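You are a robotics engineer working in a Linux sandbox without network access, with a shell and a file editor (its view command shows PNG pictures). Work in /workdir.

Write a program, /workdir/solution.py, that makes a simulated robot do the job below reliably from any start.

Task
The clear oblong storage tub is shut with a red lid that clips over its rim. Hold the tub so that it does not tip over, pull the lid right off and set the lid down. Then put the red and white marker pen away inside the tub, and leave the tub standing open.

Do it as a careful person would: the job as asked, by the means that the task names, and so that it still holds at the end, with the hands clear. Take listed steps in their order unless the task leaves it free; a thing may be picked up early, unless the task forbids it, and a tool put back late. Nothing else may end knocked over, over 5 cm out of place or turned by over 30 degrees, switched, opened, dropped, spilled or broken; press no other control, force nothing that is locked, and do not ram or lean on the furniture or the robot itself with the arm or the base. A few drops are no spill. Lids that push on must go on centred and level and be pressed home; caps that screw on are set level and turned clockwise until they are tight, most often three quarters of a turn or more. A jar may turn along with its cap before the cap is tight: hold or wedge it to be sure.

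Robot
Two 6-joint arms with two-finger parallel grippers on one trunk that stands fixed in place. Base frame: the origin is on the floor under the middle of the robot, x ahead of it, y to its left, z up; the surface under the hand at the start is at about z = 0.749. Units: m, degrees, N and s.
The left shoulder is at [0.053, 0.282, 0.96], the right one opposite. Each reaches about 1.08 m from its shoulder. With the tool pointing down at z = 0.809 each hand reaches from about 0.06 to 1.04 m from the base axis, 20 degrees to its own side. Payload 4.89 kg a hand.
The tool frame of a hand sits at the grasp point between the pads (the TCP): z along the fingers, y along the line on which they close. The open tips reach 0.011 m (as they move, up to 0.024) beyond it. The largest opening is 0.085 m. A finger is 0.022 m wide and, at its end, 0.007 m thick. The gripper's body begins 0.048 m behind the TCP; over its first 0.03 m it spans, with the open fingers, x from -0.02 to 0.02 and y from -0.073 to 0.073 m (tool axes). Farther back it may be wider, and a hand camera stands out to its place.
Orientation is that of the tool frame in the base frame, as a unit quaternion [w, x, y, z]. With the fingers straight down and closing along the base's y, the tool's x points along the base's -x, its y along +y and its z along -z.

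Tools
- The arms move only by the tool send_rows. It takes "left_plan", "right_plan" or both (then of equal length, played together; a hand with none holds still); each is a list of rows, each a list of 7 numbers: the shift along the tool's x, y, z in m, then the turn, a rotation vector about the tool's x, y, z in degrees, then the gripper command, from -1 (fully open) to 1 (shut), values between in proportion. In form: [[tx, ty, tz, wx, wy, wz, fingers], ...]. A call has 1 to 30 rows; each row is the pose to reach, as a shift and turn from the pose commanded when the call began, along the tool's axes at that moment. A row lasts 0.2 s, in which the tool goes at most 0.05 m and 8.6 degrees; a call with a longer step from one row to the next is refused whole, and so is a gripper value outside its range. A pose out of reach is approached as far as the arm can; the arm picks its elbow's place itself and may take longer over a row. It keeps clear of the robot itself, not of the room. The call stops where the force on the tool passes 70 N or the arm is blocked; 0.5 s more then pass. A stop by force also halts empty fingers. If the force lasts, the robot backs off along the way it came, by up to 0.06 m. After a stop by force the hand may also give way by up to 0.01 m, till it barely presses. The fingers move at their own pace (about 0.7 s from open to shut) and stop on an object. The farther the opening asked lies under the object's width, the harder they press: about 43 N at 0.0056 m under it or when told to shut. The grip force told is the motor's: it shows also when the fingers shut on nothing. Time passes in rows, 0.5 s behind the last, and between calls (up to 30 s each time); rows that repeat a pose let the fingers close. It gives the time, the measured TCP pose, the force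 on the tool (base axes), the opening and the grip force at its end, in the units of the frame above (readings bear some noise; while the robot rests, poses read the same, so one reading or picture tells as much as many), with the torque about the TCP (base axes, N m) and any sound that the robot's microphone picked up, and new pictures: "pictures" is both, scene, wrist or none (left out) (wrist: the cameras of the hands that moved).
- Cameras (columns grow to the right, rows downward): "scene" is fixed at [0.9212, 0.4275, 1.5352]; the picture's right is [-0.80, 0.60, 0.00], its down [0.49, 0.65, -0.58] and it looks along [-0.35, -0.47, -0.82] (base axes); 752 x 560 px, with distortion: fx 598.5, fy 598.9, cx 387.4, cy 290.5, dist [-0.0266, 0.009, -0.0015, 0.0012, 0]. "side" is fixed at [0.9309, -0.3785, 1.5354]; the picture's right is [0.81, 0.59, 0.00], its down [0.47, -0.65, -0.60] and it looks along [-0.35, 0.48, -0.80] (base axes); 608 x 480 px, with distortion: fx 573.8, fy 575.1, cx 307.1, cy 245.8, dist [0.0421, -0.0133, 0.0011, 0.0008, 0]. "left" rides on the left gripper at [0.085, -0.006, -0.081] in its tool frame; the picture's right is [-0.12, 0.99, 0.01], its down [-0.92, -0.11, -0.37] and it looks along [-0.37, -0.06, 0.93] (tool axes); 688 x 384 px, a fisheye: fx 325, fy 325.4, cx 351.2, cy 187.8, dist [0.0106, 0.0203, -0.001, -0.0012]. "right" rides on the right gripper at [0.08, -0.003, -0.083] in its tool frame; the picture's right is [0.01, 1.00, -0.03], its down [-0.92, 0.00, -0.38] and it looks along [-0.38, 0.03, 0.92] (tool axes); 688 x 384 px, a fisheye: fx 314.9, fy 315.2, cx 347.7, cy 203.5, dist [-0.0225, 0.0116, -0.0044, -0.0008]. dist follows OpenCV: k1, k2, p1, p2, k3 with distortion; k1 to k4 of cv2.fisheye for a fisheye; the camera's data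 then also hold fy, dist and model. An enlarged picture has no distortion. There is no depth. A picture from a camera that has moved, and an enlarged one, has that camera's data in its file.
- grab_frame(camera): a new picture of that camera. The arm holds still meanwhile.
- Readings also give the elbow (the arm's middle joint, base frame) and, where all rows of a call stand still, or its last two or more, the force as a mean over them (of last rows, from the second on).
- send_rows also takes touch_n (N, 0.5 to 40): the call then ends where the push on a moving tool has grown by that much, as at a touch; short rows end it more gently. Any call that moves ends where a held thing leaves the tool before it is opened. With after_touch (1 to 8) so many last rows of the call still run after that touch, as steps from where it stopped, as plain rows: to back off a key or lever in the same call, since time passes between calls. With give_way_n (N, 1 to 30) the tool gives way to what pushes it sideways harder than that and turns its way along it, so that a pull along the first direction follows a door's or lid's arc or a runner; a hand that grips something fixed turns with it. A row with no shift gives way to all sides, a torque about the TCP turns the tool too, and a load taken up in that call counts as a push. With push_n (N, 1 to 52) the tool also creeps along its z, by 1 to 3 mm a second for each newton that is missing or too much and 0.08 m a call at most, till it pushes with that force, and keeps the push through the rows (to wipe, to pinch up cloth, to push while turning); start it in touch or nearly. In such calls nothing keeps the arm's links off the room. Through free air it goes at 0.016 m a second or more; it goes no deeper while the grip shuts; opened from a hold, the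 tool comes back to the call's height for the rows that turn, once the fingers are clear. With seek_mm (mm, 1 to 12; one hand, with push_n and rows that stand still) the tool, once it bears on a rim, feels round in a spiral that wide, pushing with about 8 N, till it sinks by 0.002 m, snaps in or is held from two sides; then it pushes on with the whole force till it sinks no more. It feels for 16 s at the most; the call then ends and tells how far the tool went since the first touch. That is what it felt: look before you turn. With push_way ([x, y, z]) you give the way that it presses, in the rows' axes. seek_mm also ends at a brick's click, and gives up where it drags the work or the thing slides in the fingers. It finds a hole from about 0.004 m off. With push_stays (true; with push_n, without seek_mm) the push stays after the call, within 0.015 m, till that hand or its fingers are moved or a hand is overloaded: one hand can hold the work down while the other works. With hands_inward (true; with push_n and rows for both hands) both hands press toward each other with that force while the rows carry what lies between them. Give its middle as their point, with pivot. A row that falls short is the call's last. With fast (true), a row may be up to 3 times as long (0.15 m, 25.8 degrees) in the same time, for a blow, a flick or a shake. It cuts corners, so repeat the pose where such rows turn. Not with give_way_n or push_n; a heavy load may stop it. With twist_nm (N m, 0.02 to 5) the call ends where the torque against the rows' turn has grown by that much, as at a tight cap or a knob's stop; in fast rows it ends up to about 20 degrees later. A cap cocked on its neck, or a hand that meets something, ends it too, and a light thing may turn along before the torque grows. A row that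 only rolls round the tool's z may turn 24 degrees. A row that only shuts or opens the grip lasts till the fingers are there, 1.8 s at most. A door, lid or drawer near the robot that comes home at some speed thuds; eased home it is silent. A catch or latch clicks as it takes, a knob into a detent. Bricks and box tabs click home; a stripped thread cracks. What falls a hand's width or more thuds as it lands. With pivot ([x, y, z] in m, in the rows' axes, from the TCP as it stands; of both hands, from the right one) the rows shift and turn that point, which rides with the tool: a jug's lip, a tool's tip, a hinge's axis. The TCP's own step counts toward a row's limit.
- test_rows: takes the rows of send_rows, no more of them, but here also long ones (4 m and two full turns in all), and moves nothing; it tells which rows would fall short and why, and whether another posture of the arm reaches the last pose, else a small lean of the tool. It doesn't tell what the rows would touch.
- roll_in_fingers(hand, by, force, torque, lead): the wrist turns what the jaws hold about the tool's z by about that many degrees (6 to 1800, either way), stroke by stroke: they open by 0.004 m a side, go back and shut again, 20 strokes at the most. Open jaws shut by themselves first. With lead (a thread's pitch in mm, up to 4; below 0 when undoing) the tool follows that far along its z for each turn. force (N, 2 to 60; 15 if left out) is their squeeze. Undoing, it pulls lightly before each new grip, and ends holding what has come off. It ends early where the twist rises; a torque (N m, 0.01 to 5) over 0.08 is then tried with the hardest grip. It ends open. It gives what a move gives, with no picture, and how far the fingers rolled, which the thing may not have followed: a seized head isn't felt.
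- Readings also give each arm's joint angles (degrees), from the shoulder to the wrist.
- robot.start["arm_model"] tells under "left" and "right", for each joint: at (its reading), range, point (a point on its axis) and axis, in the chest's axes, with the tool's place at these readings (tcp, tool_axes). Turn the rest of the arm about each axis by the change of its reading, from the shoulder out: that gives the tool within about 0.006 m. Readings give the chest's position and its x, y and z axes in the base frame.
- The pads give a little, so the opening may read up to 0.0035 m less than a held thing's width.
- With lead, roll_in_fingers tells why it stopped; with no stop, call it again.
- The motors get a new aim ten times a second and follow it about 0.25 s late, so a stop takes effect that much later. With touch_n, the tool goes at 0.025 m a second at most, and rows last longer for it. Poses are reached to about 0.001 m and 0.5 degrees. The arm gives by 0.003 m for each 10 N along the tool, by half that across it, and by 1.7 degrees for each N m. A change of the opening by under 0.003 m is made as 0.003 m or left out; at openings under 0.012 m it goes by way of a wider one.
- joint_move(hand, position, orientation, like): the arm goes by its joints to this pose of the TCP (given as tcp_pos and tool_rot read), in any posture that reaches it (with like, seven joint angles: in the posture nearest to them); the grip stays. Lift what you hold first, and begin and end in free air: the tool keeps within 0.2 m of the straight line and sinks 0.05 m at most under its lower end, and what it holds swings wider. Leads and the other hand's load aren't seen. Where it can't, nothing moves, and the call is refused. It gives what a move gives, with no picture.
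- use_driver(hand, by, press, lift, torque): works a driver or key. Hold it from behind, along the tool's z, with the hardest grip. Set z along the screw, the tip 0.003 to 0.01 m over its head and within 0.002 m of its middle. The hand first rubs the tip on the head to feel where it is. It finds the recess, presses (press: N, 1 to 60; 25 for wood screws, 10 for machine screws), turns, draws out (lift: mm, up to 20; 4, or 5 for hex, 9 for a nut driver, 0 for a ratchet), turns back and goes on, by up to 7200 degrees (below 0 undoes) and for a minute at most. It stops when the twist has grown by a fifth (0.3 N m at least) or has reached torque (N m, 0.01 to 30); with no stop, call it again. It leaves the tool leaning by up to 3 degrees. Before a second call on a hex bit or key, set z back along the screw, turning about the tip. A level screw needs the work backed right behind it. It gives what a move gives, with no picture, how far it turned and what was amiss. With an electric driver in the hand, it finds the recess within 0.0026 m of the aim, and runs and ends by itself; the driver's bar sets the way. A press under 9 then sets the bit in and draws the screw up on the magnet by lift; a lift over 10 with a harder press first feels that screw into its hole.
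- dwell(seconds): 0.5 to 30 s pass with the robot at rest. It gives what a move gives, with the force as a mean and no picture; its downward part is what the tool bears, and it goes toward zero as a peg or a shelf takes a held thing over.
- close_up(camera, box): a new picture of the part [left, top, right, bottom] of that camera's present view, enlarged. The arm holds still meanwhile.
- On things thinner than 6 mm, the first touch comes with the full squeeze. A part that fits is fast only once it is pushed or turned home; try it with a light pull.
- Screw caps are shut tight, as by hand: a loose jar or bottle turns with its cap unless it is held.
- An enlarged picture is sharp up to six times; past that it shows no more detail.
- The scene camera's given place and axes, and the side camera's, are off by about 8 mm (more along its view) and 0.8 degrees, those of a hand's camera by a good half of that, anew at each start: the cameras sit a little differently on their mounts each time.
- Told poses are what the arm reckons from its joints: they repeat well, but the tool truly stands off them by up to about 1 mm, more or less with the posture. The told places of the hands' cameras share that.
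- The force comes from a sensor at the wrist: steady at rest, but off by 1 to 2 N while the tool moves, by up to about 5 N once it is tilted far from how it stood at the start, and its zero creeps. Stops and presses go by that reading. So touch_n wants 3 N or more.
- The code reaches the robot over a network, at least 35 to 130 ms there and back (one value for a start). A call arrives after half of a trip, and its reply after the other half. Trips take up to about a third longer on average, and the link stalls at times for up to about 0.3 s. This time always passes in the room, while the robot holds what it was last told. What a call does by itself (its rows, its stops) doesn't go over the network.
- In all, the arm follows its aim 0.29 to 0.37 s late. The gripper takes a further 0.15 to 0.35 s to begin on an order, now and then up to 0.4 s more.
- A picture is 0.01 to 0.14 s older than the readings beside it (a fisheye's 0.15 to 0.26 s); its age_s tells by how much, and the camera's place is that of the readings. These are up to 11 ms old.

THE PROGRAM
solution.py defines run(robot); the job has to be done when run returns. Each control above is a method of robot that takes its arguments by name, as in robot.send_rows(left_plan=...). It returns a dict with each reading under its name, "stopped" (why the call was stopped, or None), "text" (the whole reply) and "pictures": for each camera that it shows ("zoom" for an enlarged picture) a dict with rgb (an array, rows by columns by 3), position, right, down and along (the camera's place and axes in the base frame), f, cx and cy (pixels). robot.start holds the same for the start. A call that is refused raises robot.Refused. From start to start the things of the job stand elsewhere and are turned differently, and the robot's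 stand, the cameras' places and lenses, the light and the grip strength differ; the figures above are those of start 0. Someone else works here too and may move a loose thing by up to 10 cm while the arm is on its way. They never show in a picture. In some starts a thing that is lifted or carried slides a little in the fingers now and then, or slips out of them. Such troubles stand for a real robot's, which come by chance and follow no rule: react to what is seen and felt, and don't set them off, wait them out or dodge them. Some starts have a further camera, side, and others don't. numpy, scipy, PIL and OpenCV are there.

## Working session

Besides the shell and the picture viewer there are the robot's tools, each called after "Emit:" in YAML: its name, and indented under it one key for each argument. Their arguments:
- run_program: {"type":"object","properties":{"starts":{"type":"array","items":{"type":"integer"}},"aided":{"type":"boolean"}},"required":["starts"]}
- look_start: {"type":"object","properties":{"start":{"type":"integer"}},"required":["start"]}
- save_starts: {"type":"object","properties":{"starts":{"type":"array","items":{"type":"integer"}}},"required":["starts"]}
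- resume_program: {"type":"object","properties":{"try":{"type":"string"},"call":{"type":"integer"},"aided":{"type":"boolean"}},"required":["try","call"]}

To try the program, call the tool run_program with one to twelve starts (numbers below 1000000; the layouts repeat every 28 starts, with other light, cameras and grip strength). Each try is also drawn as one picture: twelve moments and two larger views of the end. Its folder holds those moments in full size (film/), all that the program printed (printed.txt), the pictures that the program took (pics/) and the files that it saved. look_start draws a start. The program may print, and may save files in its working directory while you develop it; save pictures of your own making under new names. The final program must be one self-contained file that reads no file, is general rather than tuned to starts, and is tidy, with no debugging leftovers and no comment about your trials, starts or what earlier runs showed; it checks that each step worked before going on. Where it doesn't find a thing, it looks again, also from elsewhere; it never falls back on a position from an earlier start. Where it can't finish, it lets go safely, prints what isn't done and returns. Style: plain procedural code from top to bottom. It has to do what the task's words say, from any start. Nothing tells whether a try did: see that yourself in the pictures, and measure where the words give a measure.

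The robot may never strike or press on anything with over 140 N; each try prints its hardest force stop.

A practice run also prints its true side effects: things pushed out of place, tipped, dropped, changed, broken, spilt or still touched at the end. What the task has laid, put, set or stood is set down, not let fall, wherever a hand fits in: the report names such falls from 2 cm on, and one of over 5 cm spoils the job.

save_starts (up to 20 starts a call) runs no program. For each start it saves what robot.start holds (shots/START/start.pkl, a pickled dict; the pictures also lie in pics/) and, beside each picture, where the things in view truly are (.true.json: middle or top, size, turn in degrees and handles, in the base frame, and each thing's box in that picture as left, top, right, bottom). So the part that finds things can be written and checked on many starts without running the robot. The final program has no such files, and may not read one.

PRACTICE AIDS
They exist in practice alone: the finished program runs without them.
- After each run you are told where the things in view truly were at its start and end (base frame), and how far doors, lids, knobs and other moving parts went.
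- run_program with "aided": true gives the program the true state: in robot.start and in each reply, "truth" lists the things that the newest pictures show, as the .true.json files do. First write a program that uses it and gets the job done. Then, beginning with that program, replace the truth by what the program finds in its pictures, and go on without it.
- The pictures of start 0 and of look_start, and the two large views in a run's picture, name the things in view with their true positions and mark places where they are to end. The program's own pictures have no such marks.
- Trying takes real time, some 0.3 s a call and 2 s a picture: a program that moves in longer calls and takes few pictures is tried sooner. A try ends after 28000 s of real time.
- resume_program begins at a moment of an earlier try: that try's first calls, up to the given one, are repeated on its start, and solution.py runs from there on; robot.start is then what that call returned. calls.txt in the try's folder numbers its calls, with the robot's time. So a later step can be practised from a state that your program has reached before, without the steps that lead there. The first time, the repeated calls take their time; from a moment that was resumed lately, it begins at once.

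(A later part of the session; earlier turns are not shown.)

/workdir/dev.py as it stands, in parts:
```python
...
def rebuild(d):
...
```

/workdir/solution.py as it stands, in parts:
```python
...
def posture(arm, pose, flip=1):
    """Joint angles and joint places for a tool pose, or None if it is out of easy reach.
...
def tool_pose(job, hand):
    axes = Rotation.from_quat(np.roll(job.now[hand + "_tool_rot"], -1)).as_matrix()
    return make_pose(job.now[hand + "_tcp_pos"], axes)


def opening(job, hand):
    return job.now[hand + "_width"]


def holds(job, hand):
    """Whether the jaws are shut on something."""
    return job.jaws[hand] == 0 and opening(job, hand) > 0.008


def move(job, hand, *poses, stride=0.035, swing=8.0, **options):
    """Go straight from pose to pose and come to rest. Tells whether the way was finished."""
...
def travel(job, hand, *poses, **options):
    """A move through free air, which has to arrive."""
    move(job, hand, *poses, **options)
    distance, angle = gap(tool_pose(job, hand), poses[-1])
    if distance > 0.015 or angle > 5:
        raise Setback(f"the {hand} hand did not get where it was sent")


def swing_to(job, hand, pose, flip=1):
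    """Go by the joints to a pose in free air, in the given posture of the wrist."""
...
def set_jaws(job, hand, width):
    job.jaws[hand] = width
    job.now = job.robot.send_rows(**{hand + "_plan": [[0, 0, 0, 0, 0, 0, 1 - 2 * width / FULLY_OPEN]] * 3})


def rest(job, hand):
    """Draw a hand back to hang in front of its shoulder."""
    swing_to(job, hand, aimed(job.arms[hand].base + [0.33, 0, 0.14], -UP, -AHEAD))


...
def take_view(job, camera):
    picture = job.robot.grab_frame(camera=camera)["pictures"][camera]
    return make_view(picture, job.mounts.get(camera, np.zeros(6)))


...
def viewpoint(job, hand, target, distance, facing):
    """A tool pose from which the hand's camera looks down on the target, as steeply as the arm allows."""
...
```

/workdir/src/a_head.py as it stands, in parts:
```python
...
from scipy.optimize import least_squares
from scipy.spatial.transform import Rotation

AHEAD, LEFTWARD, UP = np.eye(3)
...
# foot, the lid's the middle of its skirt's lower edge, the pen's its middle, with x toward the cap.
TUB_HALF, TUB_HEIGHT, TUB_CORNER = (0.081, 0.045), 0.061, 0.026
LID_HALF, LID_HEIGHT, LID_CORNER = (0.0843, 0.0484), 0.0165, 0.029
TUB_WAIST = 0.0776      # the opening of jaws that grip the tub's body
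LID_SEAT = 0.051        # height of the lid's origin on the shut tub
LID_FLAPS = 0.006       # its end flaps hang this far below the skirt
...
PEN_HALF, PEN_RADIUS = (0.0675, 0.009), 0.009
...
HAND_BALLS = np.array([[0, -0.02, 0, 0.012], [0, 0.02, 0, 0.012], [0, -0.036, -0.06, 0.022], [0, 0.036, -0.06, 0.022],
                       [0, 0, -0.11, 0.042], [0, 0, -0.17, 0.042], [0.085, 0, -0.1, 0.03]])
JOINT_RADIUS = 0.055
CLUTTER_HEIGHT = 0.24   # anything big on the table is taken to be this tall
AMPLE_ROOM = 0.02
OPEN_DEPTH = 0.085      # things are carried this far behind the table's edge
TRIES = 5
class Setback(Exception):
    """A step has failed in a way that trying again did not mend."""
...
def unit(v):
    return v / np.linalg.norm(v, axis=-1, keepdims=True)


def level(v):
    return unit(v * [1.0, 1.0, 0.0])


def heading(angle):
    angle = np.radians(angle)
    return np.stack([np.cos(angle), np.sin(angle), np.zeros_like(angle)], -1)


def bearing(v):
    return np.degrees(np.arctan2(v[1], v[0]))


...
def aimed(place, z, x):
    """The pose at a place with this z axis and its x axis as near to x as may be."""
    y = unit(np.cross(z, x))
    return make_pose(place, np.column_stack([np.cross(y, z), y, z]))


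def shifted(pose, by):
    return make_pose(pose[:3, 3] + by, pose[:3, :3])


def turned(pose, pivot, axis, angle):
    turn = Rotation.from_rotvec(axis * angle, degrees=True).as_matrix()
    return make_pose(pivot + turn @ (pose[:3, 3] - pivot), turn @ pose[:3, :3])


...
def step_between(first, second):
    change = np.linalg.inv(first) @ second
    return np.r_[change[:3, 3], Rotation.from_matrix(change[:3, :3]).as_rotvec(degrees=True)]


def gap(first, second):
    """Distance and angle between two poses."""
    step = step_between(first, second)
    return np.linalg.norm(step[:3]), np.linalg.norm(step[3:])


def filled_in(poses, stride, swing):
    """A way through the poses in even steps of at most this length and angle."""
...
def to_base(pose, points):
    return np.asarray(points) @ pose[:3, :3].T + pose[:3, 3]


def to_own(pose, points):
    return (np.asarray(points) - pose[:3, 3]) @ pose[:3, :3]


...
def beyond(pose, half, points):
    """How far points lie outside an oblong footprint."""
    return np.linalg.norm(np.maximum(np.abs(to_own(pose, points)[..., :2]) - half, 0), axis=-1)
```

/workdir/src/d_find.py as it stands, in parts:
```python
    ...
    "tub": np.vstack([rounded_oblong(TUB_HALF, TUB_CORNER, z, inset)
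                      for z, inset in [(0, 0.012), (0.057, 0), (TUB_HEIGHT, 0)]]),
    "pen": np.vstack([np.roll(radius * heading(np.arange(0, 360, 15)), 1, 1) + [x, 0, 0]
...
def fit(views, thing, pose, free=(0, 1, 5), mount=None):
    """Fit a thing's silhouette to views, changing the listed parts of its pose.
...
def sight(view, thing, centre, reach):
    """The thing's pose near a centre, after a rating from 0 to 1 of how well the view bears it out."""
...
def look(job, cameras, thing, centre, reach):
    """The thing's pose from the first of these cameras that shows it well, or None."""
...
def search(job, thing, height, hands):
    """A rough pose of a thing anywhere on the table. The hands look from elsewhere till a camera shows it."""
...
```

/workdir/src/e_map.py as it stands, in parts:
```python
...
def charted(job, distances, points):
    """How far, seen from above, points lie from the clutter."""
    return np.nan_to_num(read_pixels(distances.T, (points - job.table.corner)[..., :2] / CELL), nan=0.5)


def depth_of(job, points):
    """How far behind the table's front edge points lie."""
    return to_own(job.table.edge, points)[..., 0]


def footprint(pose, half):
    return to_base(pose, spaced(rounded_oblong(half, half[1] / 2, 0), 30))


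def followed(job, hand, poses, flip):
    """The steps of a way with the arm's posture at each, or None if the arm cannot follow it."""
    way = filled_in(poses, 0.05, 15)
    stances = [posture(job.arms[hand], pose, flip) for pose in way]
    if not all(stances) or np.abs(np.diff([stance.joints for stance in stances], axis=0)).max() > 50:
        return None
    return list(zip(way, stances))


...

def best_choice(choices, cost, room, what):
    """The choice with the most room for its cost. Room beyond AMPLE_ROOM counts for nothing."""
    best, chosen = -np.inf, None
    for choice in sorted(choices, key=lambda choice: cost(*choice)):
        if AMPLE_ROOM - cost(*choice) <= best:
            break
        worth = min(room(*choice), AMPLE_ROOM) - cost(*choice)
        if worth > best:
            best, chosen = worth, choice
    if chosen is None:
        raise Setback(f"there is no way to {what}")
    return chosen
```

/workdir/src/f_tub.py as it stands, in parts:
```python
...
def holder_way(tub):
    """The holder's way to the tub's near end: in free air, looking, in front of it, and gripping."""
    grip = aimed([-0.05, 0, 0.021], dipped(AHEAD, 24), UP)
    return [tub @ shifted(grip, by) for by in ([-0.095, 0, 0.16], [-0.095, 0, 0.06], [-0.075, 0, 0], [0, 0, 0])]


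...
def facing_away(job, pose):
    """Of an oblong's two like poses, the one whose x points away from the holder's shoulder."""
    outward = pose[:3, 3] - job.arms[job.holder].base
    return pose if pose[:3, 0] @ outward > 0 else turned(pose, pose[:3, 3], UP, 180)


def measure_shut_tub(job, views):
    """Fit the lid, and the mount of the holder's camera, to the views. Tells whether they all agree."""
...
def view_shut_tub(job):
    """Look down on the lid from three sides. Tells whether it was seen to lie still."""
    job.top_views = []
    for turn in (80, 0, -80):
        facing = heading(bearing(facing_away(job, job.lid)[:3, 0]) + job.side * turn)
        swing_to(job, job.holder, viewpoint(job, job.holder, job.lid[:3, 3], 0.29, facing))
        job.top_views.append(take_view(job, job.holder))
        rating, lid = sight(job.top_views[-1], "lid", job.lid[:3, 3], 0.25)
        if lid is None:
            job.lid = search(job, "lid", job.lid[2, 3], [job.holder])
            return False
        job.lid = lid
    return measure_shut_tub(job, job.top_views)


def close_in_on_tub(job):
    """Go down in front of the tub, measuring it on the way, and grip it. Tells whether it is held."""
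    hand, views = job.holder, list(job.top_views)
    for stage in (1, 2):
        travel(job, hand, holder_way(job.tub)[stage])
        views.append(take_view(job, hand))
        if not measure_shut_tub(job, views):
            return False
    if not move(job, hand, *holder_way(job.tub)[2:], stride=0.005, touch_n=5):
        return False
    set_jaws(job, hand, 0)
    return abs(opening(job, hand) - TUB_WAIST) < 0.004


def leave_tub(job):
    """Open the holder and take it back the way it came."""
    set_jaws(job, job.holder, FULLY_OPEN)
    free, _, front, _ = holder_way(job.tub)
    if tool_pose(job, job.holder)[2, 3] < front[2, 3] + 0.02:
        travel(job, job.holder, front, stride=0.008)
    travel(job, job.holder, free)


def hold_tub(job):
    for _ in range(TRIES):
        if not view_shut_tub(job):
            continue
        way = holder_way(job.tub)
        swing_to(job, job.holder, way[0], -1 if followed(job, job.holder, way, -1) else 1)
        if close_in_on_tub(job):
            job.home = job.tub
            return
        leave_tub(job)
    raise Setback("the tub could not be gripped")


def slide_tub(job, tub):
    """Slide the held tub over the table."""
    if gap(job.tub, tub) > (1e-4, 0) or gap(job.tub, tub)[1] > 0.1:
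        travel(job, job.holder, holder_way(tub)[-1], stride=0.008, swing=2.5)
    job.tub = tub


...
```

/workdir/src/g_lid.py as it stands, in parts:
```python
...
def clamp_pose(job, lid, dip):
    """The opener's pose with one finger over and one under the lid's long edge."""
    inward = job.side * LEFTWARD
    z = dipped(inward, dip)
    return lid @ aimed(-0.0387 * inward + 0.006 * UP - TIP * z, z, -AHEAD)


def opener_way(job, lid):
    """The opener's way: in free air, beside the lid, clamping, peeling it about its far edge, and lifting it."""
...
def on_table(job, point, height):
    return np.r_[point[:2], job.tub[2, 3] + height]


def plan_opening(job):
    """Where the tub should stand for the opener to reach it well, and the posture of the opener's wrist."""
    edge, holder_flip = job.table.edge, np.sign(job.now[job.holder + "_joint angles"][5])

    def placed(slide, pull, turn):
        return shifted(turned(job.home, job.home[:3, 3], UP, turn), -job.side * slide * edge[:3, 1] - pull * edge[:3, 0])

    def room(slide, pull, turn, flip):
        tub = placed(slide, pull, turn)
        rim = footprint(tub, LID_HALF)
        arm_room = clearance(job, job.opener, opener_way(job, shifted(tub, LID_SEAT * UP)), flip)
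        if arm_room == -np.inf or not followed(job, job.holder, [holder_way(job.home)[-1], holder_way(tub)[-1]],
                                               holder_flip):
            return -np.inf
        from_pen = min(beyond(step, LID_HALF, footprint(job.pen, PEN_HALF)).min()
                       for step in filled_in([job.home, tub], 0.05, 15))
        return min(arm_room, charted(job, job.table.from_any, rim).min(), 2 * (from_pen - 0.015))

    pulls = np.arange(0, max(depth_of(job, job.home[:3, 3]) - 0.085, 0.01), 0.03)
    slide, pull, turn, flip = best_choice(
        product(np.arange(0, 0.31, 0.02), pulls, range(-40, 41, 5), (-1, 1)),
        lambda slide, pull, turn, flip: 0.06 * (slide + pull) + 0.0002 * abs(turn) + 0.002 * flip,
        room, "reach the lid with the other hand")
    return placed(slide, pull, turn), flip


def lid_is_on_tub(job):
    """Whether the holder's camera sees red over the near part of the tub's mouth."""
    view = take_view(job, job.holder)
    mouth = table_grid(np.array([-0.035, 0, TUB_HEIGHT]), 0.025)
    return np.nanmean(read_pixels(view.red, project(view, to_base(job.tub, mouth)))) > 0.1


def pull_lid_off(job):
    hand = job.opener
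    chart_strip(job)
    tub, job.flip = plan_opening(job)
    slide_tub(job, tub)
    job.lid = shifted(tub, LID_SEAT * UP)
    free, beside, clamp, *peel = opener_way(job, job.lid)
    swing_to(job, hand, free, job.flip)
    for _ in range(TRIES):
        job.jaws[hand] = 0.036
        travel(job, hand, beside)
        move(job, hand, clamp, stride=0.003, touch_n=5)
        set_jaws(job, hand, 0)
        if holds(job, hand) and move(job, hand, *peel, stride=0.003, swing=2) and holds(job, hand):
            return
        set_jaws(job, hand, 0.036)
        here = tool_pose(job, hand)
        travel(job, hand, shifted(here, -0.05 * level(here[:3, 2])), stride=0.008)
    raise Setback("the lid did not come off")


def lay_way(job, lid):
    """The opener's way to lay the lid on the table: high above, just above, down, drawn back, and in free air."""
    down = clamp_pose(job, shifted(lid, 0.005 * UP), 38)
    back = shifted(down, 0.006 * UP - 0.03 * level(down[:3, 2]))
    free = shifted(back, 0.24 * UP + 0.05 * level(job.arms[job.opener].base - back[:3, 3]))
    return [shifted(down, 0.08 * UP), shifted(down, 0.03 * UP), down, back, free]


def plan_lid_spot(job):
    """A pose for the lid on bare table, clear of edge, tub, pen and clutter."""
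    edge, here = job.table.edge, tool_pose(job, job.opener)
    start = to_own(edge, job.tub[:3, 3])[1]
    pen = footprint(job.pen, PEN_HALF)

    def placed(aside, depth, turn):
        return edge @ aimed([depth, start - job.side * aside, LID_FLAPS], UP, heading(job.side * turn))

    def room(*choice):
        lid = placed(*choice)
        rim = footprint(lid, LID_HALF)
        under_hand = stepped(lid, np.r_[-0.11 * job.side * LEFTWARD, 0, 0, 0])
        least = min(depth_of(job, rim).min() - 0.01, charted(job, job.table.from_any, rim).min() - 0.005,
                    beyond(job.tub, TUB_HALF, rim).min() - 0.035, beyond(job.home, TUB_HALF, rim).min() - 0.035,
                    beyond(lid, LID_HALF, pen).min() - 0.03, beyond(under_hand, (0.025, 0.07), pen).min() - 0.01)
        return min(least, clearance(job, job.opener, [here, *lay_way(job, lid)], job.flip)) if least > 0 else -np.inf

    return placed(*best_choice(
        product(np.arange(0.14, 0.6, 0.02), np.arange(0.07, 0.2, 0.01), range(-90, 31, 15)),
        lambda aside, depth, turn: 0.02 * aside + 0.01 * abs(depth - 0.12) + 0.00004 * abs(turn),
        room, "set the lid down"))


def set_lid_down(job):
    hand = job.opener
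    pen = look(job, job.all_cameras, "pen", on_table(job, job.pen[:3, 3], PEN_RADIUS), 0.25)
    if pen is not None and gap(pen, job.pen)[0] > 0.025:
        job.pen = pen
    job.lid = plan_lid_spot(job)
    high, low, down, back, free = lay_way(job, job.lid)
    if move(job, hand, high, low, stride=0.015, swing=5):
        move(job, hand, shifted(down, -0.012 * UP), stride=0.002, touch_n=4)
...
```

```bash
cd /workdir && python - <<'E'
s=open('src/a_head.py').read()
s=s.replace("(0.081, 0.045), 0.061, 0.026","(0.081, 0.045), 0.061, 0.027")
s=s.replace("TUB_WAIST = ","TUB_FLOOR = 0.004       # thickness of the tub's floor\nTUB_WAIST = ")
s=s.replace("OPEN_DEPTH = 0.085      #","OPEN_DEPTH = 0.1        #")
open('src/a_head.py','w').write(s)
s=open('src/d_find.py').read()
s=s.replace("[(0, 0.012), (0.057, 0), (TUB_HEIGHT, 0)]","[(0, 0.016), (0.0585, 0), (TUB_HEIGHT, 0.002)]")
open('src/d_find.py','w').write(s)
s=open('src/e_map.py').read()
a=s.index("def followed("); b=s.index("def best_choice(")
s=s[:a]+'''def followed(job, hand, poses, flip=1):
    """The steps of a way with the arm's posture at each, or None if the arm cannot follow it."""
    way = filled_in(poses, 0.04, 15)
    stances = [posture(job.arms[hand], pose, flip) for pose in way]
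    if not all(stances) or np.abs(np.diff([stance.joints for stance in stances], axis=0)).max(initial=0) > 50:
        return None
    return list(zip(way, stances))


def arm_balls(steps):
    """Balls (centre and radius) that cover hand, wrist and lower forearm at each step of a way."""
    centres = [[*to_base(pose, HAND_BALLS[:, :3]), stance.wrist, stance.knuckle, stance.cuff,
                (3 * stance.cuff + stance.elbow) / 4] for pose, stance in steps]
    return np.column_stack([np.concatenate(centres), np.tile([*HAND_BALLS[:, 3], *[JOINT_RADIUS] * 4], len(steps))])


def clearance(job, hand, poses, others=np.zeros((0, 4))):
    """The arm's least distance from the clutter and from other balls along a way; -inf if it cannot go there."""
    steps = followed(job, hand, poses)
    if steps is None:
        return -np.inf
    balls = arm_balls(steps)
    centres, radii = balls[:, :3], balls[:, 3]
    from_clutter = np.maximum(charted(job, job.table.from_big, centres), centres[:, 2] - job.tub[2, 3] - CLUTTER_HEIGHT)
    from_others = (cdist(centres, others[:, :3]) - others[:, 3]).min(1, initial=1.0)
    return (np.minimum(from_clutter, from_others) - radii).min()


'''+s[b:]
open('src/e_map.py','w').write(s)
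s=open('src/a_head.py').read()
s=s.replace("from scipy.spatial.transform","from scipy.spatial.distance import cdist\nfrom scipy.spatial.transform").replace("JOINT_RADIUS = 0.055","JOINT_RADIUS = 0.06")
open('src/a_head.py','w').write(s)

s=open('src/f_tub.py').read()
s=s.replace('''        rating, lid = sight(job.top_views[-1], "lid", job.lid[:3, 3], 0.25)
        if lid is None:''','''        rating, lid = sight(job.top_views[-1], "lid", job.lid[:3, 3], 0.35)
        if rating < 0.4:''')
a=s.index("def close_in_on_tub("); b=s.index("def leave_tub(")
s=s[:a]+'''def close_in_on_tub(job):
    """Slip the jaws round the tub, measuring it at each stage, and grip it. Tells whether it is held."""
    hand, views = job.holder, list(job.top_views)
    for stage, stride in (1, 0.02), (2, 0.01), (3, 0.005):
        if not move(job, hand, holder_way(job.tub)[stage], stride=stride, touch_n=6):
            return False
        views.append(take_view(job, hand))
        if not measure_shut_tub(job, views):
            return False
    set_jaws(job, hand, 0)
    return abs(opening(job, hand) - TUB_WAIST) < 0.004


'''+s[b:]
s=s.replace('''        swing_to(job, job.holder, way[0], -1 if followed(job, job.holder, way, -1) else 1)
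''','''        job.flip = -1 if followed(job, job.holder, way, -1) else 1
        swing_to(job, job.holder, way[0], job.flip)
''')
s=s.replace("    if gap(job.tub, tub) > (1e-4, 0) or gap(job.tub, tub)[1] > 0.1:\n","    if not np.allclose(job.tub, tub):\n")
open('src/f_tub.py','w').write(s)

s=open('src/g_lid.py').read()
a=s.index("def plan_opening("); b=s.index("def lid_is_on_tub(")
s=s[:a]+'''def plan_opening(job):
    """The nearest place for the tub where the opener reaches its lid with room to spare."""
    edge, pen = job.table.edge, footprint(job.pen, PEN_HALF)

    def placed(slide, pull, turn):
        return shifted(turned(job.home, job.home[:3, 3], UP, turn), -edge[:3, :2] @ [pull, job.side * slide])

    def room(*choice):
        tub = placed(*choice)
        arm_room = clearance(job, job.opener, opener_way(job, shifted(tub, LID_SEAT * UP)))
        slide = [holder_way(job.home)[-1], holder_way(tub)[-1]]
        if arm_room == -np.inf or not followed(job, job.holder, slide, job.flip):
            return -np.inf
        from_pen = min(beyond(step, LID_HALF, pen).min() for step in filled_in([job.home, tub], 0.04, 15))
        return min(arm_room, charted(job, job.table.from_any, footprint(tub, LID_HALF)).min(), from_pen - 0.01)

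    pulls = np.arange(0, max(depth_of(job, job.home[:3, 3]) - 0.085, 0.01), 0.03)
    return placed(*best_choice(product(np.arange(0, 0.31, 0.02), pulls, range(-40, 41, 5)),
                               lambda slide, pull, turn: 0.06 * (slide + pull) + 0.0002 * abs(turn),
                               room, "reach the lid with the other hand"))


'''+s[b:]
s=s.replace('''    tub, job.flip = plan_opening(job)
    slide_tub(job, tub)
    job.lid = shifted(tub, LID_SEAT * UP)''','''    slide_tub(job, plan_opening(job))
    job.lid = shifted(job.tub, LID_SEAT * UP)''')
s=s.replace("    swing_to(job, hand, free, job.flip)\n","    swing_to(job, hand, free)\n")
a=s.index("def lay_way(")
s=s[:a]+'''def lay_way(job, lid):
    """The opener's way with the lid: clear of the tub, just above a spot, down on it, and away empty."""
    clear = clamp_pose(job, job.tub @ shifted(np.eye(4), [0.01, -0.11 * job.side, 0.085]), 38)
    down = clamp_pose(job, shifted(lid, 0.004 * UP), 38)
    return [clear, shifted(down, 0.03 * UP), down, shifted(down, 0.15 * UP - 0.04 * level(down[:3, 2]))]


def plan_lid_spot(job):
    """A pose for the lid on bare table, clear of edge, tub, pen and clutter."""
    edge, pen = job.table.edge, footprint(job.pen, PEN_HALF)
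    holder = arm_balls(followed(job, job.holder, holder_way(job.tub)[-1:], job.flip))

    def placed(aside, depth, turn):
        place = [depth, to_own(edge, job.tub[:3, 3])[1] - job.side * aside, LID_FLAPS]
        return edge @ aimed(place, UP, heading(job.side * turn))

    def room(*choice):
        lid = placed(*choice)
        rim = footprint(lid, LID_HALF)
        under_hand = shifted(lid, -0.11 * job.side * lid[:3, 1])
        least = min(depth_of(job, rim).min() - 0.01, charted(job, job.table.from_any, rim).min() - 0.005,
                    beyond(job.tub, TUB_HALF, rim).min() - 0.035, beyond(job.home, TUB_HALF, rim).min() - 0.035,
                    beyond(lid, LID_HALF, pen).min() - 0.03, beyond(under_hand, (0.025, 0.07), pen).min() - 0.01)
        return min(least, clearance(job, job.opener, lay_way(job, lid), holder)) if least > 0 else -np.inf

    return placed(*best_choice(product(np.arange(0.14, 0.6, 0.02), np.arange(0.07, 0.2, 0.01), range(-90, 31, 15)),
                               lambda aside, depth, turn: 0.02 * aside + 0.01 * abs(depth - 0.12) + 0.00004 * abs(turn),
                               room, "set the lid down"))


def set_lid_down(job):
    hand = job.opener
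    pen = look(job, job.all_cameras, "pen", on_table(job, job.pen[:3, 3], PEN_RADIUS), 0.25)
    if pen is not None and gap(pen, job.pen)[0] > 0.035:
        job.pen = pen
    job.lid = plan_lid_spot(job)
    clear, low, down, away = lay_way(job, job.lid)
    if move(job, hand, clear, low, stride=0.015, swing=5):
        move(job, hand, shifted(down, -0.012 * UP), stride=0.002, touch_n=4)
        here = tool_pose(job, hand)
        job.jaws[hand] = 0.032
        eased = shifted(here, 0.006 * np.sign(here[2, 1]) * here[:3, 1] + 0.001 * UP)
        move(job, hand, eased, stride=0.002)
        travel(job, hand, shifted(eased, -0.03 * level(here[:3, 2])), stride=0.004)
    travel(job, hand, away)
    rise_to_rest(job, hand)
    if lid_is_on_tub(job):
        raise Setback("the lid is still on the tub")


def rise_to_rest(job, hand):
    """Take a hand up over the table's edge, well above the clutter, and then back to its shoulder."""
    here, inward = tool_pose(job, hand)[:3, 3], job.table.edge[:3, 0]
    place = on_table(job, here - depth_of(job, here) * inward, 0)
    swing_to(job, hand, viewpoint(job, hand, place, 0.42, level(place - job.arms[hand].base)))
    rest(job, hand)


'''
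open('src/g_lid.py','w').write(s)
E
cat > src/h_pen.py <<'E'
# ---------------------------------------------------------------- the pen

def view_from_above(job, place, turn):
    facing = heading(bearing(job.table.edge[:3, 0]) + turn)
    swing_to(job, job.holder, viewpoint(job, job.holder, on_table(job, place, 0), 0.38, facing))
    return take_view(job, job.holder)


def locate_tub(job):
    """Measure where the open tub stands."""
    for turn in (0, 50, -50):
        rating, tub = sight(view_from_above(job, job.tub[:3, 3], turn), "tub", job.tub[:3, 3], 0.2)
        if rating > 0.4:
            job.tub = facing_away(job, tub)
            return
    raise Setback("the open tub was not seen standing on the table")


def locate_pen(job):
    """Measure the pen's place, height and slope from two sides, searching for it if it has gone."""
    for turn in (0, 40, -40):
        place = job.pen[:3, 3]
        views = [view_from_above(job, place, turn + aside) for aside in (45, -45)]
        rating, pen = max((sight(view, "pen", on_table(job, place, height), 0.25)
                           for view, height in product(views, (PEN_RADIUS, 0.04, 0.07))), key=itemgetter(0))
        if rating < 0.4:
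            job.pen = search(job, "pen", job.tub[2, 3] + PEN_RADIUS, [job.holder])
            continue
        fitted, _, share = fit(views, "pen", pen, (0, 1, 2, 4, 5))
        job.pen = fitted if share > 0.6 else pen
        if share > 0.6:
            return
    raise Setback("the pen was not seen clearly")


def pen_close_by(view, pen, free=(0, 1, 5)):
    """Measure a pen of which only a part shows, and which may have slid lengthwise. None if it is not there."""
    fits = [fit([view], "pen", shifted(pen, slide * pen[:3, 0]), free) for slide in np.linspace(-0.048, 0.048, 13)]
    pose, _, share = max(fits, key=itemgetter(2))
    return pose if share > 0.5 else None


def pen_way(job, end, pitch, roll):
    """The way to pinch the pen with the fingertips: over open table, just above the pen, and at it."""
    centre, along = job.pen[:3, 3], end * job.pen[:3, 0]
    grip = aimed(centre + 0.017 * UP, -UP, along)
    grip = turned(turned(grip, centre, np.cross(UP, along), pitch), centre, along, roll)
    sag = np.abs(np.sin(np.radians([pitch, roll]))) @ [0.011, 0.016]
    grip = shifted(grip, -max(sag - 0.0015, 0) * grip[:3, 2])
    hover = shifted(grip, -0.05 * grip[:3, 2])
    inward = job.table.edge[:3, 0]
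    return [shifted(hover, 0.07 * UP + (OPEN_DEPTH - depth_of(job, centre)) * inward), hover, grip]


def plan_pinch(job):
    """Toward which of the pen's ends the camera points, and how the hand leans along and across the pen."""
    rims = np.vstack([footprint(shifted(job.tub, TUB_HEIGHT * UP), TUB_HALF), footprint(job.lid, LID_HALF)])
    rims = np.column_stack([rims, np.zeros(len(rims))])
    return best_choice(product((1, -1), range(-20, 21, 5), (0, -6, 6, -12, 12)),
                       lambda end, pitch, roll: 0.0005 * abs(pitch) + 0.0008 * abs(roll),
                       lambda *pinch: clearance(job, job.holder, pen_way(job, *pinch), rims), "reach the pen")


def pen_lies_still(job):
    pen = pen_close_by(take_view(job, job.holder), job.pen)
    if pen is None or gap(pen, job.pen)[0] > 0.008:
        return False
    job.pen = pen
    return True


def pick_pen_up(job):
    """Tells whether the pen is in the fingers. Ends over open table either way."""
    hand = job.holder
    if job.pen[2, 3] - job.tub[2, 3] < PEN_RADIUS + 0.007:
        job.pen = aimed(on_table(job, job.pen[:3, 3], PEN_RADIUS), UP, job.pen[:3, 0])
    pinch = plan_pinch(job)
    gate, hover, _ = pen_way(job, *pinch)
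    swing_to(job, hand, gate)
    job.jaws[hand] = 0.04
    travel(job, hand, hover, stride=0.02)
    if pen_lies_still(job):
        _, hover, grip = pen_way(job, *pinch)
        if not move(job, hand, hover, grip, stride=0.004, touch_n=4):
            move(job, hand, shifted(tool_pose(job, hand), 0.003 * UP))
        if gap(tool_pose(job, hand), grip)[0] < 0.007 and pen_lies_still(job):
            set_jaws(job, hand, 0)
            job.in_hand = np.linalg.inv(tool_pose(job, hand)) @ job.pen
    move(job, hand, hover, shifted(gate, -0.035 * UP), stride=0.015)
    return holds(job, hand)


def tub_way(job, end):
    """The poses that hold the pen level over the tub's middle, inside its rim and on its floor."""
    along = job.in_hand[:3, 0] * np.sign(job.in_hand[0, 0])
    in_tool = aimed(job.in_hand[:3, 3], unit(np.cross(along, LEFTWARD)), along)
    floor = job.tub @ aimed((TUB_FLOOR + PEN_RADIUS) * UP, -UP, end * AHEAD) @ np.linalg.inv(in_tool)
    return [shifted(floor, 0.075 * UP), shifted(floor, 0.022 * UP), floor]


def aim_pen(job):
    """Bring the pen over the tub's middle, measuring both there. Returns the way down, or None if the pen is lost."""
    hand = job.holder
    for _ in range(TRIES):
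        here = tool_pose(job, hand)
        end, = best_choice([(1,), (-1,)], lambda end: 0.00005 * gap(here, tub_way(job, end)[0])[1],
                           lambda end: clearance(job, hand, [here, *tub_way(job, end)]), "bring the pen to the tub")
        above = tub_way(job, end)[0]
        move(job, hand, above, stride=0.02)
        if not holds(job, hand):
            return None
        view, tool = take_view(job, hand), tool_pose(job, hand)
        pen = pen_close_by(view, tool @ job.in_hand, (0, 1, 2, 4, 5))
        if pen is not None:
            job.in_hand = np.linalg.inv(tool) @ pen
        tub, _, share = fit([view], "tub", job.tub)
        if share < 0.55:
            locate_tub(job)
            continue
        job.tub = tub
        if gap(above, tub_way(job, end)[0])[0] < 0.008:
            return tub_way(job, end)
    raise Setback("the pen could not be lined up with the tub")


def lower_pen(job):
    """Lower the pen into the tub as far as the hand fits in, and let go of it there."""
    hand = job.holder
    for _ in range(TRIES):
        way = aim_pen(job)
        if way is None:
            return
        above, inside, floor = way
        if move(job, hand, above, inside, stride=0.003, touch_n=3):
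            move(job, hand, floor, stride=0.0012, touch_n=3)
            job.jaws[hand] = opening(job, hand) + 0.007
            move(job, hand, shifted(tool_pose(job, hand), 0.003 * UP), stride=0.0008)
        move(job, hand, above, stride=0.008)
        if not holds(job, hand):
            return
    raise Setback("the pen does not go down into the tub")


def pen_is_inside(job):
    ends = to_own(job.tub, to_base(job.pen, np.outer([1, -1], PEN_HALF[0] * AHEAD)))
    return (np.abs(ends) < [*TUB_HALF, TUB_HEIGHT - 2 * PEN_RADIUS]).all()


def stow_pen(job):
    for _ in range(TRIES + 1):
        locate_tub(job)
        locate_pen(job)
        if pen_is_inside(job):
            rest(job, job.holder)
            return
        if pick_pen_up(job):
            lower_pen(job)
            job.pen = tool_pose(job, job.holder) @ job.in_hand
        move(job, job.holder, shifted(tool_pose(job, job.holder), 0.05 * UP))
    raise Setback("the pen did not get into the tub")


E
cat src/*.py > solution.py; python -c "import solution"; rm -f trace.txt
cat > t.py <<'E'
from dev import *
rng=np.random.default_rng(0)
for n in (0,2,3,5,6,9):
    job=rebuild(f'015_start{n}'); h=job.home; pen0=job.pen; e=job.table.edge
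    for k in range(5):
        job.home=job.tub=h if k==0 else e@aimed(np.array([rng.choice([0.08,0.08,0.14]),rng.uniform(-0.08,0.08),0]),UP,heading(rng.uniform(-25,25)))
        job.pen=pen0 if k==0 else e@aimed(np.array([rng.uniform(0.07,0.17),to_own(e,job.tub[:3,3])[1]-rng.uniform(0.19,0.45),0.009]),UP,heading(rng.uniform(0,360)))
        t=time.time()
        try:
            job.tub=plan_opening(job); r1=clearance(job,'right',opener_way(job,shifted(job.tub,LID_SEAT*UP)))
            job.lid=plan_lid_spot(job); r2=clearance(job,'right',lay_way(job,job.lid))
            print(n,k,step_between(e,job.home)[[0,1,5]].round(2),np.round(gap(job.home,job.tub),2),'%.3f %.3f'%(r1,r2),step_between(e,job.lid)[[0,1,5]].round(2),plan_pinch(job),'%.1fs'%(time.time()-t))
        except Setback as x: print(n,k,x)
E
python t.py
```

```text
Traceback (most recent call last):
  File "/workdir/t.py", line 10, in <module>
    job.tub=plan_opening(job); r1=clearance(job,'right',opener_way(job,shifted(job.tub,LID_SEAT*UP)))
            ~~~~~~~~~~~~^^^^^
  File "<string>", line 724, in plan_opening
  File "<string>", line 569, in best_choice
  File "<string>", line 718, in room
AttributeError: 'types.SimpleNamespace' object has no attribute 'flip'
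```

```bash
cd /workdir && ls && wc -l src/* && cat src/a_head.py src/b_arm.py src/c_cam.py
```

```text
arm.py
cam.py
dev.py
kin.py
lib0.py
m0.png
m1.png
mont.py
pics
runs
shots
solution.py
src
start0
t.py
tr.py
  154 src/a_head.py
  110 src/b_arm.py
   60 src/c_cam.py
  150 src/d_find.py
  102 src/e_map.py
   95 src/f_tub.py
  142 src/g_lid.py
  162 src/h_pen.py
   22 src/y_run.py
   48 src/z_dev.py
 1045 total
"""Open the clear storage tub, set its lid down and put the marker pen inside.

One hand (the holder) grips the tub's body from the end that faces the table's edge. The other
(the opener) clamps a long edge of the lid, peels it off and lays it on bare table. The holder
then lets go, fetches the pen and lowers it into the tub.

Poses are 4 x 4 matrices in the base frame; lengths are in metres and angles in degrees.
"""
from itertools import product
from operator import itemgetter
from types import SimpleNamespace

import cv2
import numpy as np
from scipy import ndimage
from scipy.optimize import least_squares
from scipy.spatial.distance import cdist
from scipy.spatial.transform import Rotation

AHEAD, LEFTWARD, UP = np.eye(3)
HANDS = ("left", "right")
ROUGH_TABLE_Z = 0.75
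CELL = 0.004            # mesh of the grids laid over the table

# Tub, lid and pen each have x along their length and z up. The tub's origin is the middle of its
# foot, the lid's the middle of its skirt's lower edge, the pen's its middle, with x toward the cap.
TUB_HALF, TUB_HEIGHT, TUB_CORNER = (0.081, 0.045), 0.061, 0.027
LID_HALF, LID_HEIGHT, LID_CORNER = (0.0843, 0.0484), 0.0165, 0.029
TUB_FLOOR = 0.004       # thickness of the tub's floor
TUB_WAIST = 0.0776      # the opening of jaws that grip the tub's body
LID_SEAT = 0.051        # height of the lid's origin on the shut tub
LID_FLAPS = 0.006       # its end flaps hang this far below the skirt
LID_RIM = 0.012         # width of its raised rim
PEN_HALF, PEN_RADIUS = (0.0675, 0.009), 0.009
PEN_BARREL = (-0.0595, 0.0205)      # its white part, along x

FULLY_OPEN = 0.085
TIP = 0.0225            # nearly shut fingers reach this far beyond the TCP
# Balls (centre in the tool frame, radius) round the fingers, their links, the hand's body and its camera.
HAND_BALLS = np.array([[0, -0.02, 0, 0.012], [0, 0.02, 0, 0.012], [0, -0.036, -0.06, 0.022], [0, 0.036, -0.06, 0.022],
                       [0, 0, -0.11, 0.042], [0, 0, -0.17, 0.042], [0.085, 0, -0.1, 0.03]])
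JOINT_RADIUS = 0.06
CLUTTER_HEIGHT = 0.24   # anything big on the table is taken to be this tall
AMPLE_ROOM = 0.02
OPEN_DEPTH = 0.1        # things are carried this far behind the table's edge
TRIES = 5


class Setback(Exception):
    """A step has failed in a way that trying again did not mend."""


# ---------------------------------------------------------------- geometry

def unit(v):
    return v / np.linalg.norm(v, axis=-1, keepdims=True)


def level(v):
    return unit(v * [1.0, 1.0, 0.0])


def heading(angle):
    angle = np.radians(angle)
    return np.stack([np.cos(angle), np.sin(angle), np.zeros_like(angle)], -1)


def bearing(v):
    return np.degrees(np.arctan2(v[1], v[0]))


def dipped(direction, angle):
    """A level direction, tipped downward by the angle."""
    return direction * np.cos(np.radians(angle)) - UP * np.sin(np.radians(angle))


def make_pose(place, axes):
    pose = np.eye(4)
    pose[:3, :3], pose[:3, 3] = axes, place
    return pose


def aimed(place, z, x):
    """The pose at a place with this z axis and its x axis as near to x as may be."""
    y = unit(np.cross(z, x))
    return make_pose(place, np.column_stack([np.cross(y, z), y, z]))


def shifted(pose, by):
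    return make_pose(pose[:3, 3] + by, pose[:3, :3])


def turned(pose, pivot, axis, angle):
    turn = Rotation.from_rotvec(axis * angle, degrees=True).as_matrix()
    return make_pose(pivot + turn @ (pose[:3, 3] - pivot), turn @ pose[:3, :3])


def stepped(pose, step):
    """The pose after a shift (step[:3]) and a turn (step[3:]) in its own axes."""
    return pose @ make_pose(step[:3], Rotation.from_rotvec(step[3:], degrees=True).as_matrix())


def step_between(first, second):
    change = np.linalg.inv(first) @ second
    return np.r_[change[:3, 3], Rotation.from_matrix(change[:3, :3]).as_rotvec(degrees=True)]


def gap(first, second):
    """Distance and angle between two poses."""
    step = step_between(first, second)
    return np.linalg.norm(step[:3]), np.linalg.norm(step[3:])


def filled_in(poses, stride, swing):
    """A way through the poses in even steps of at most this length and angle."""
    way = [poses[0]]
    for first, second in zip(poses, poses[1:]):
        distance, angle = gap(first, second)
        count = int(max(distance / stride, angle / swing)) + 1
        step = step_between(first, second)
        way += [stepped(first, step * (k + 1) / count) for k in range(count)]
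    return way


def to_base(pose, points):
    return np.asarray(points) @ pose[:3, :3].T + pose[:3, 3]


def to_own(pose, points):
    return (np.asarray(points) - pose[:3, 3]) @ pose[:3, :3]


def rounded_oblong(half, corner, z, inset=0.0):
    """The corner points of an oblong with rounded corners, anticlockwise."""
    arcs = []
    for k, (sx, sy) in enumerate([(1, 1), (-1, 1), (-1, -1), (1, -1)]):
        centre = [sx * (half[0] - corner), sy * (half[1] - corner), z]
        arcs.append(centre + (corner - inset) * heading(90 * k + np.linspace(0, 90, 7)))
    return np.vstack(arcs)


def spaced(loop, count):
    """Evenly spaced points on a closed line."""
    loop = np.vstack([loop, loop[:1]])
    run_length = np.r_[0, np.cumsum(np.linalg.norm(np.diff(loop, axis=0), axis=1))]
    marks = np.linspace(0, run_length[-1], count, endpoint=False)
    return np.column_stack([np.interp(marks, run_length, column) for column in loop.T])


def beyond(pose, half, points):
    """How far points lie outside an oblong footprint."""
    return np.linalg.norm(np.maximum(np.abs(to_own(pose, points)[..., :2]) - half, 0), axis=-1)


# ---------------------------------------------------------------- arms

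def read_arm(start, hand):
    """Link lengths and joint limits of one arm."""
    model = start["arm_model"][hand]
    chest = np.array(start["chest axes"])
    points = start["chest position"] + np.array([*model["point"], model["tcp"]]) @ chest
    axes = np.array(model["axis"]) @ chest
    in_plane = points - np.outer(points @ axes[1], axes[1])
    return SimpleNamespace(
        base=points[0],
        offset=(points[5] - points[0]) @ axes[1],
        upper=np.linalg.norm(in_plane[3] - in_plane[1]),
        fore=np.linalg.norm(in_plane[4] - in_plane[3]),
        link=abs((points[7] - points[5]) @ axes[5]),
        tool=abs((points[7] - points[5]) @ axes[6]),
        limits=np.array(model["range"]))


def posture(arm, pose, flip=1):
    """Joint angles and joint places for a tool pose, or None if it is out of easy reach.

    flip is 1 for the wrist as it hangs with the tool down, and -1 for the wrist turned over,
    which keeps the forearm above a tool that points outward.
    """
    side, x, z = np.sign(arm.offset), pose[:3, 0], pose[:3, 2]
    wrist = pose[:3, 3] - arm.tool * z
    away = wrist - arm.base
    if np.hypot(*away[:2]) < 1.5 * abs(arm.offset):
        return None
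    pan = np.arctan2(away[1], away[0]) - np.arcsin(arm.offset / np.hypot(*away[:2]))
    ahead = heading(np.degrees(pan))
    across = np.cross(UP, ahead)
    link = flip * unit(np.cross(z, across))
    knuckle = wrist - arm.link * link
    cuff = knuckle - arm.offset * across
    out, rise = (cuff - arm.base) @ ahead, cuff[2] - arm.base[2]
    reach = np.hypot(out, rise)
    if not 0.15 < reach < arm.upper + arm.fore - 0.012:
        return None
    bend = np.arccos((reach ** 2 - arm.upper ** 2 - arm.fore ** 2) / (2 * arm.upper * arm.fore))
    lean = np.arctan2(out, rise) - np.arctan2(arm.fore * np.sin(bend), arm.upper + arm.fore * np.cos(bend))
    joints = np.degrees([side * pan, lean, 0, bend, lean + bend + np.arctan2(link[2], link @ ahead),
                         flip * np.arccos(side * z @ across), side * np.arctan2(np.cross(x, link) @ z, -link @ x)])
    spare = np.minimum(joints - arm.limits[:, 0], arm.limits[:, 1] - joints)
    if np.delete(spare, 2).min() < 5:
        return None
    elbow = arm.base + arm.upper * (ahead * np.sin(lean) + UP * np.cos(lean))
    return SimpleNamespace(joints=joints, wrist=wrist, knuckle=knuckle, cuff=cuff, elbow=elbow)


def tool_pose(job, hand):
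    axes = Rotation.from_quat(np.roll(job.now[hand + "_tool_rot"], -1)).as_matrix()
    return make_pose(job.now[hand + "_tcp_pos"], axes)


def opening(job, hand):
    return job.now[hand + "_width"]


def holds(job, hand):
    """Whether the jaws are shut on something."""
    return job.jaws[hand] == 0 and opening(job, hand) > 0.008


def move(job, hand, *poses, stride=0.035, swing=8.0, **options):
    """Go straight from pose to pose and come to rest. Tells whether the way was finished."""
    way = filled_in([tool_pose(job, hand), *poses], stride, swing)[1:] + [poses[-1]] * 2
    fingers = 1 - 2 * job.jaws[hand] / FULLY_OPEN
    while way:
        here = tool_pose(job, hand)
        rows = [[*step_between(here, pose).tolist(), fingers] for pose in way[:30]]
        job.now = job.robot.send_rows(**{hand + "_plan": rows}, **options)
        if job.now["stopped"]:
            return False
        way = way[30:]
    return True


def travel(job, hand, *poses, **options):
    """A move through free air, which has to arrive."""
    move(job, hand, *poses, **options)
    distance, angle = gap(tool_pose(job, hand), poses[-1])
    if distance > 0.015 or angle > 5:
        raise Setback(f"the {hand} hand did not get where it was sent")


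def swing_to(job, hand, pose, flip=1):
    """Go by the joints to a pose in free air, in the given posture of the wrist."""
    goal = posture(job.arms[hand], pose, flip)
    if goal is None:
        raise Setback(f"a pose is out of the {hand} hand's reach")
    turn = np.roll(Rotation.from_matrix(pose[:3, :3]).as_quat(), 1)
    job.now = job.robot.joint_move(hand=hand, position=pose[:3, 3].tolist(), orientation=turn.tolist(),
                                   like=goal.joints.tolist())
    if job.now["stopped"]:
        raise Setback(f"the {hand} arm met something on its way")
    job.now = job.robot.dwell(seconds=0.5)


def set_jaws(job, hand, width):
    job.jaws[hand] = width
    job.now = job.robot.send_rows(**{hand + "_plan": [[0, 0, 0, 0, 0, 0, 1 - 2 * width / FULLY_OPEN]] * 3})


def rest(job, hand):
    """Draw a hand back to hang in front of its shoulder."""
    swing_to(job, hand, aimed(job.arms[hand].base + [0.33, 0, 0.14], -UP, -AHEAD))


# ---------------------------------------------------------------- pictures

def make_view(picture, mount=np.zeros(6)):
    """A picture with its camera's pose, corrected by the error of the camera's mount."""
    colour = cv2.GaussianBlur(np.float32(picture["rgb"]), (0, 0), 0.7)
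    r, g, b = np.moveaxis(colour, -1, 0)
    axes = np.column_stack([picture["right"], picture["down"], picture["along"]])
    told = make_pose(picture["position"], axes)
    return SimpleNamespace(lens=picture, told=told, pose=stepped(told, mount), colour=colour,
                           red=(r - g - np.abs(g - b)) / (r + g + b + 30), pale=np.log(colour.min(-1) + 20),
                           grey=(colour.min(-1) + 20) / (colour.max(-1) + 20))


def take_view(job, camera):
    picture = job.robot.grab_frame(camera=camera)["pictures"][camera]
    return make_view(picture, job.mounts.get(camera, np.zeros(6)))


def project(view, points, pose=None):
    """Pixels of points of the base frame; NaN for points outside the lens's field."""
    x, y, z = np.moveaxis(to_own(view.pose if pose is None else pose, points), -1, 0)
    lens = view.lens
    k = lens.get("dist", np.zeros(5))
    radius = np.hypot(x, y) + 1e-12
    angle = np.arctan2(radius, z)
    if lens.get("model") == "fisheye":
        gain = angle * np.polyval([k[3], k[2], k[1], k[0], 1], angle ** 2) / radius
        u, v = x * gain, y * gain
    else:
        x, y = x / np.maximum(z, 1e-3), y / np.maximum(z, 1e-3)
        square = x * x + y * y
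        gain = np.polyval([k[4], k[1], k[0], 1], square)
        u = x * gain + 2 * k[2] * x * y + k[3] * (square + 2 * x * x)
        v = y * gain + 2 * k[3] * x * y + k[2] * (square + 2 * y * y)
    pixels = np.stack([lens["cx"] + lens["f"] * u, lens["cy"] + lens.get("fy", lens["f"]) * v], -1)
    return np.where(angle[..., None] < 1.0, pixels, np.nan)


def read_pixels(image, pixels):
    """The image's values at pixels; NaN outside it."""
    if image.ndim == 3:
        return np.stack([read_pixels(plane, pixels) for plane in np.moveaxis(image, -1, 0)], -1)
    columns, rows = np.moveaxis(np.nan_to_num(pixels, nan=-9.0), -1, 0)
    return ndimage.map_coordinates(image, [rows, columns], order=1, cval=np.nan)


def viewpoint(job, hand, target, distance, facing):
    """A tool pose from which the hand's camera looks down on the target, as steeply as the arm allows."""
    arm = job.arms[hand]
    outward = level(target - arm.base)
    camera = job.cameras[hand]
    in_tool = camera[:3, 3] + distance * camera[:3, 2]
    for lean in range(0, 50, 5):
        axes = turned(aimed(target, -UP, -facing), target, np.cross(outward, UP), lean)
        pose = shifted(axes, -axes[:3, :3] @ in_tool)
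        if posture(arm, pose) and posture(arm, shifted(pose, 0.02 * outward)):
            return pose
    raise Setback(f"the {hand} hand cannot get near enough to look")
```

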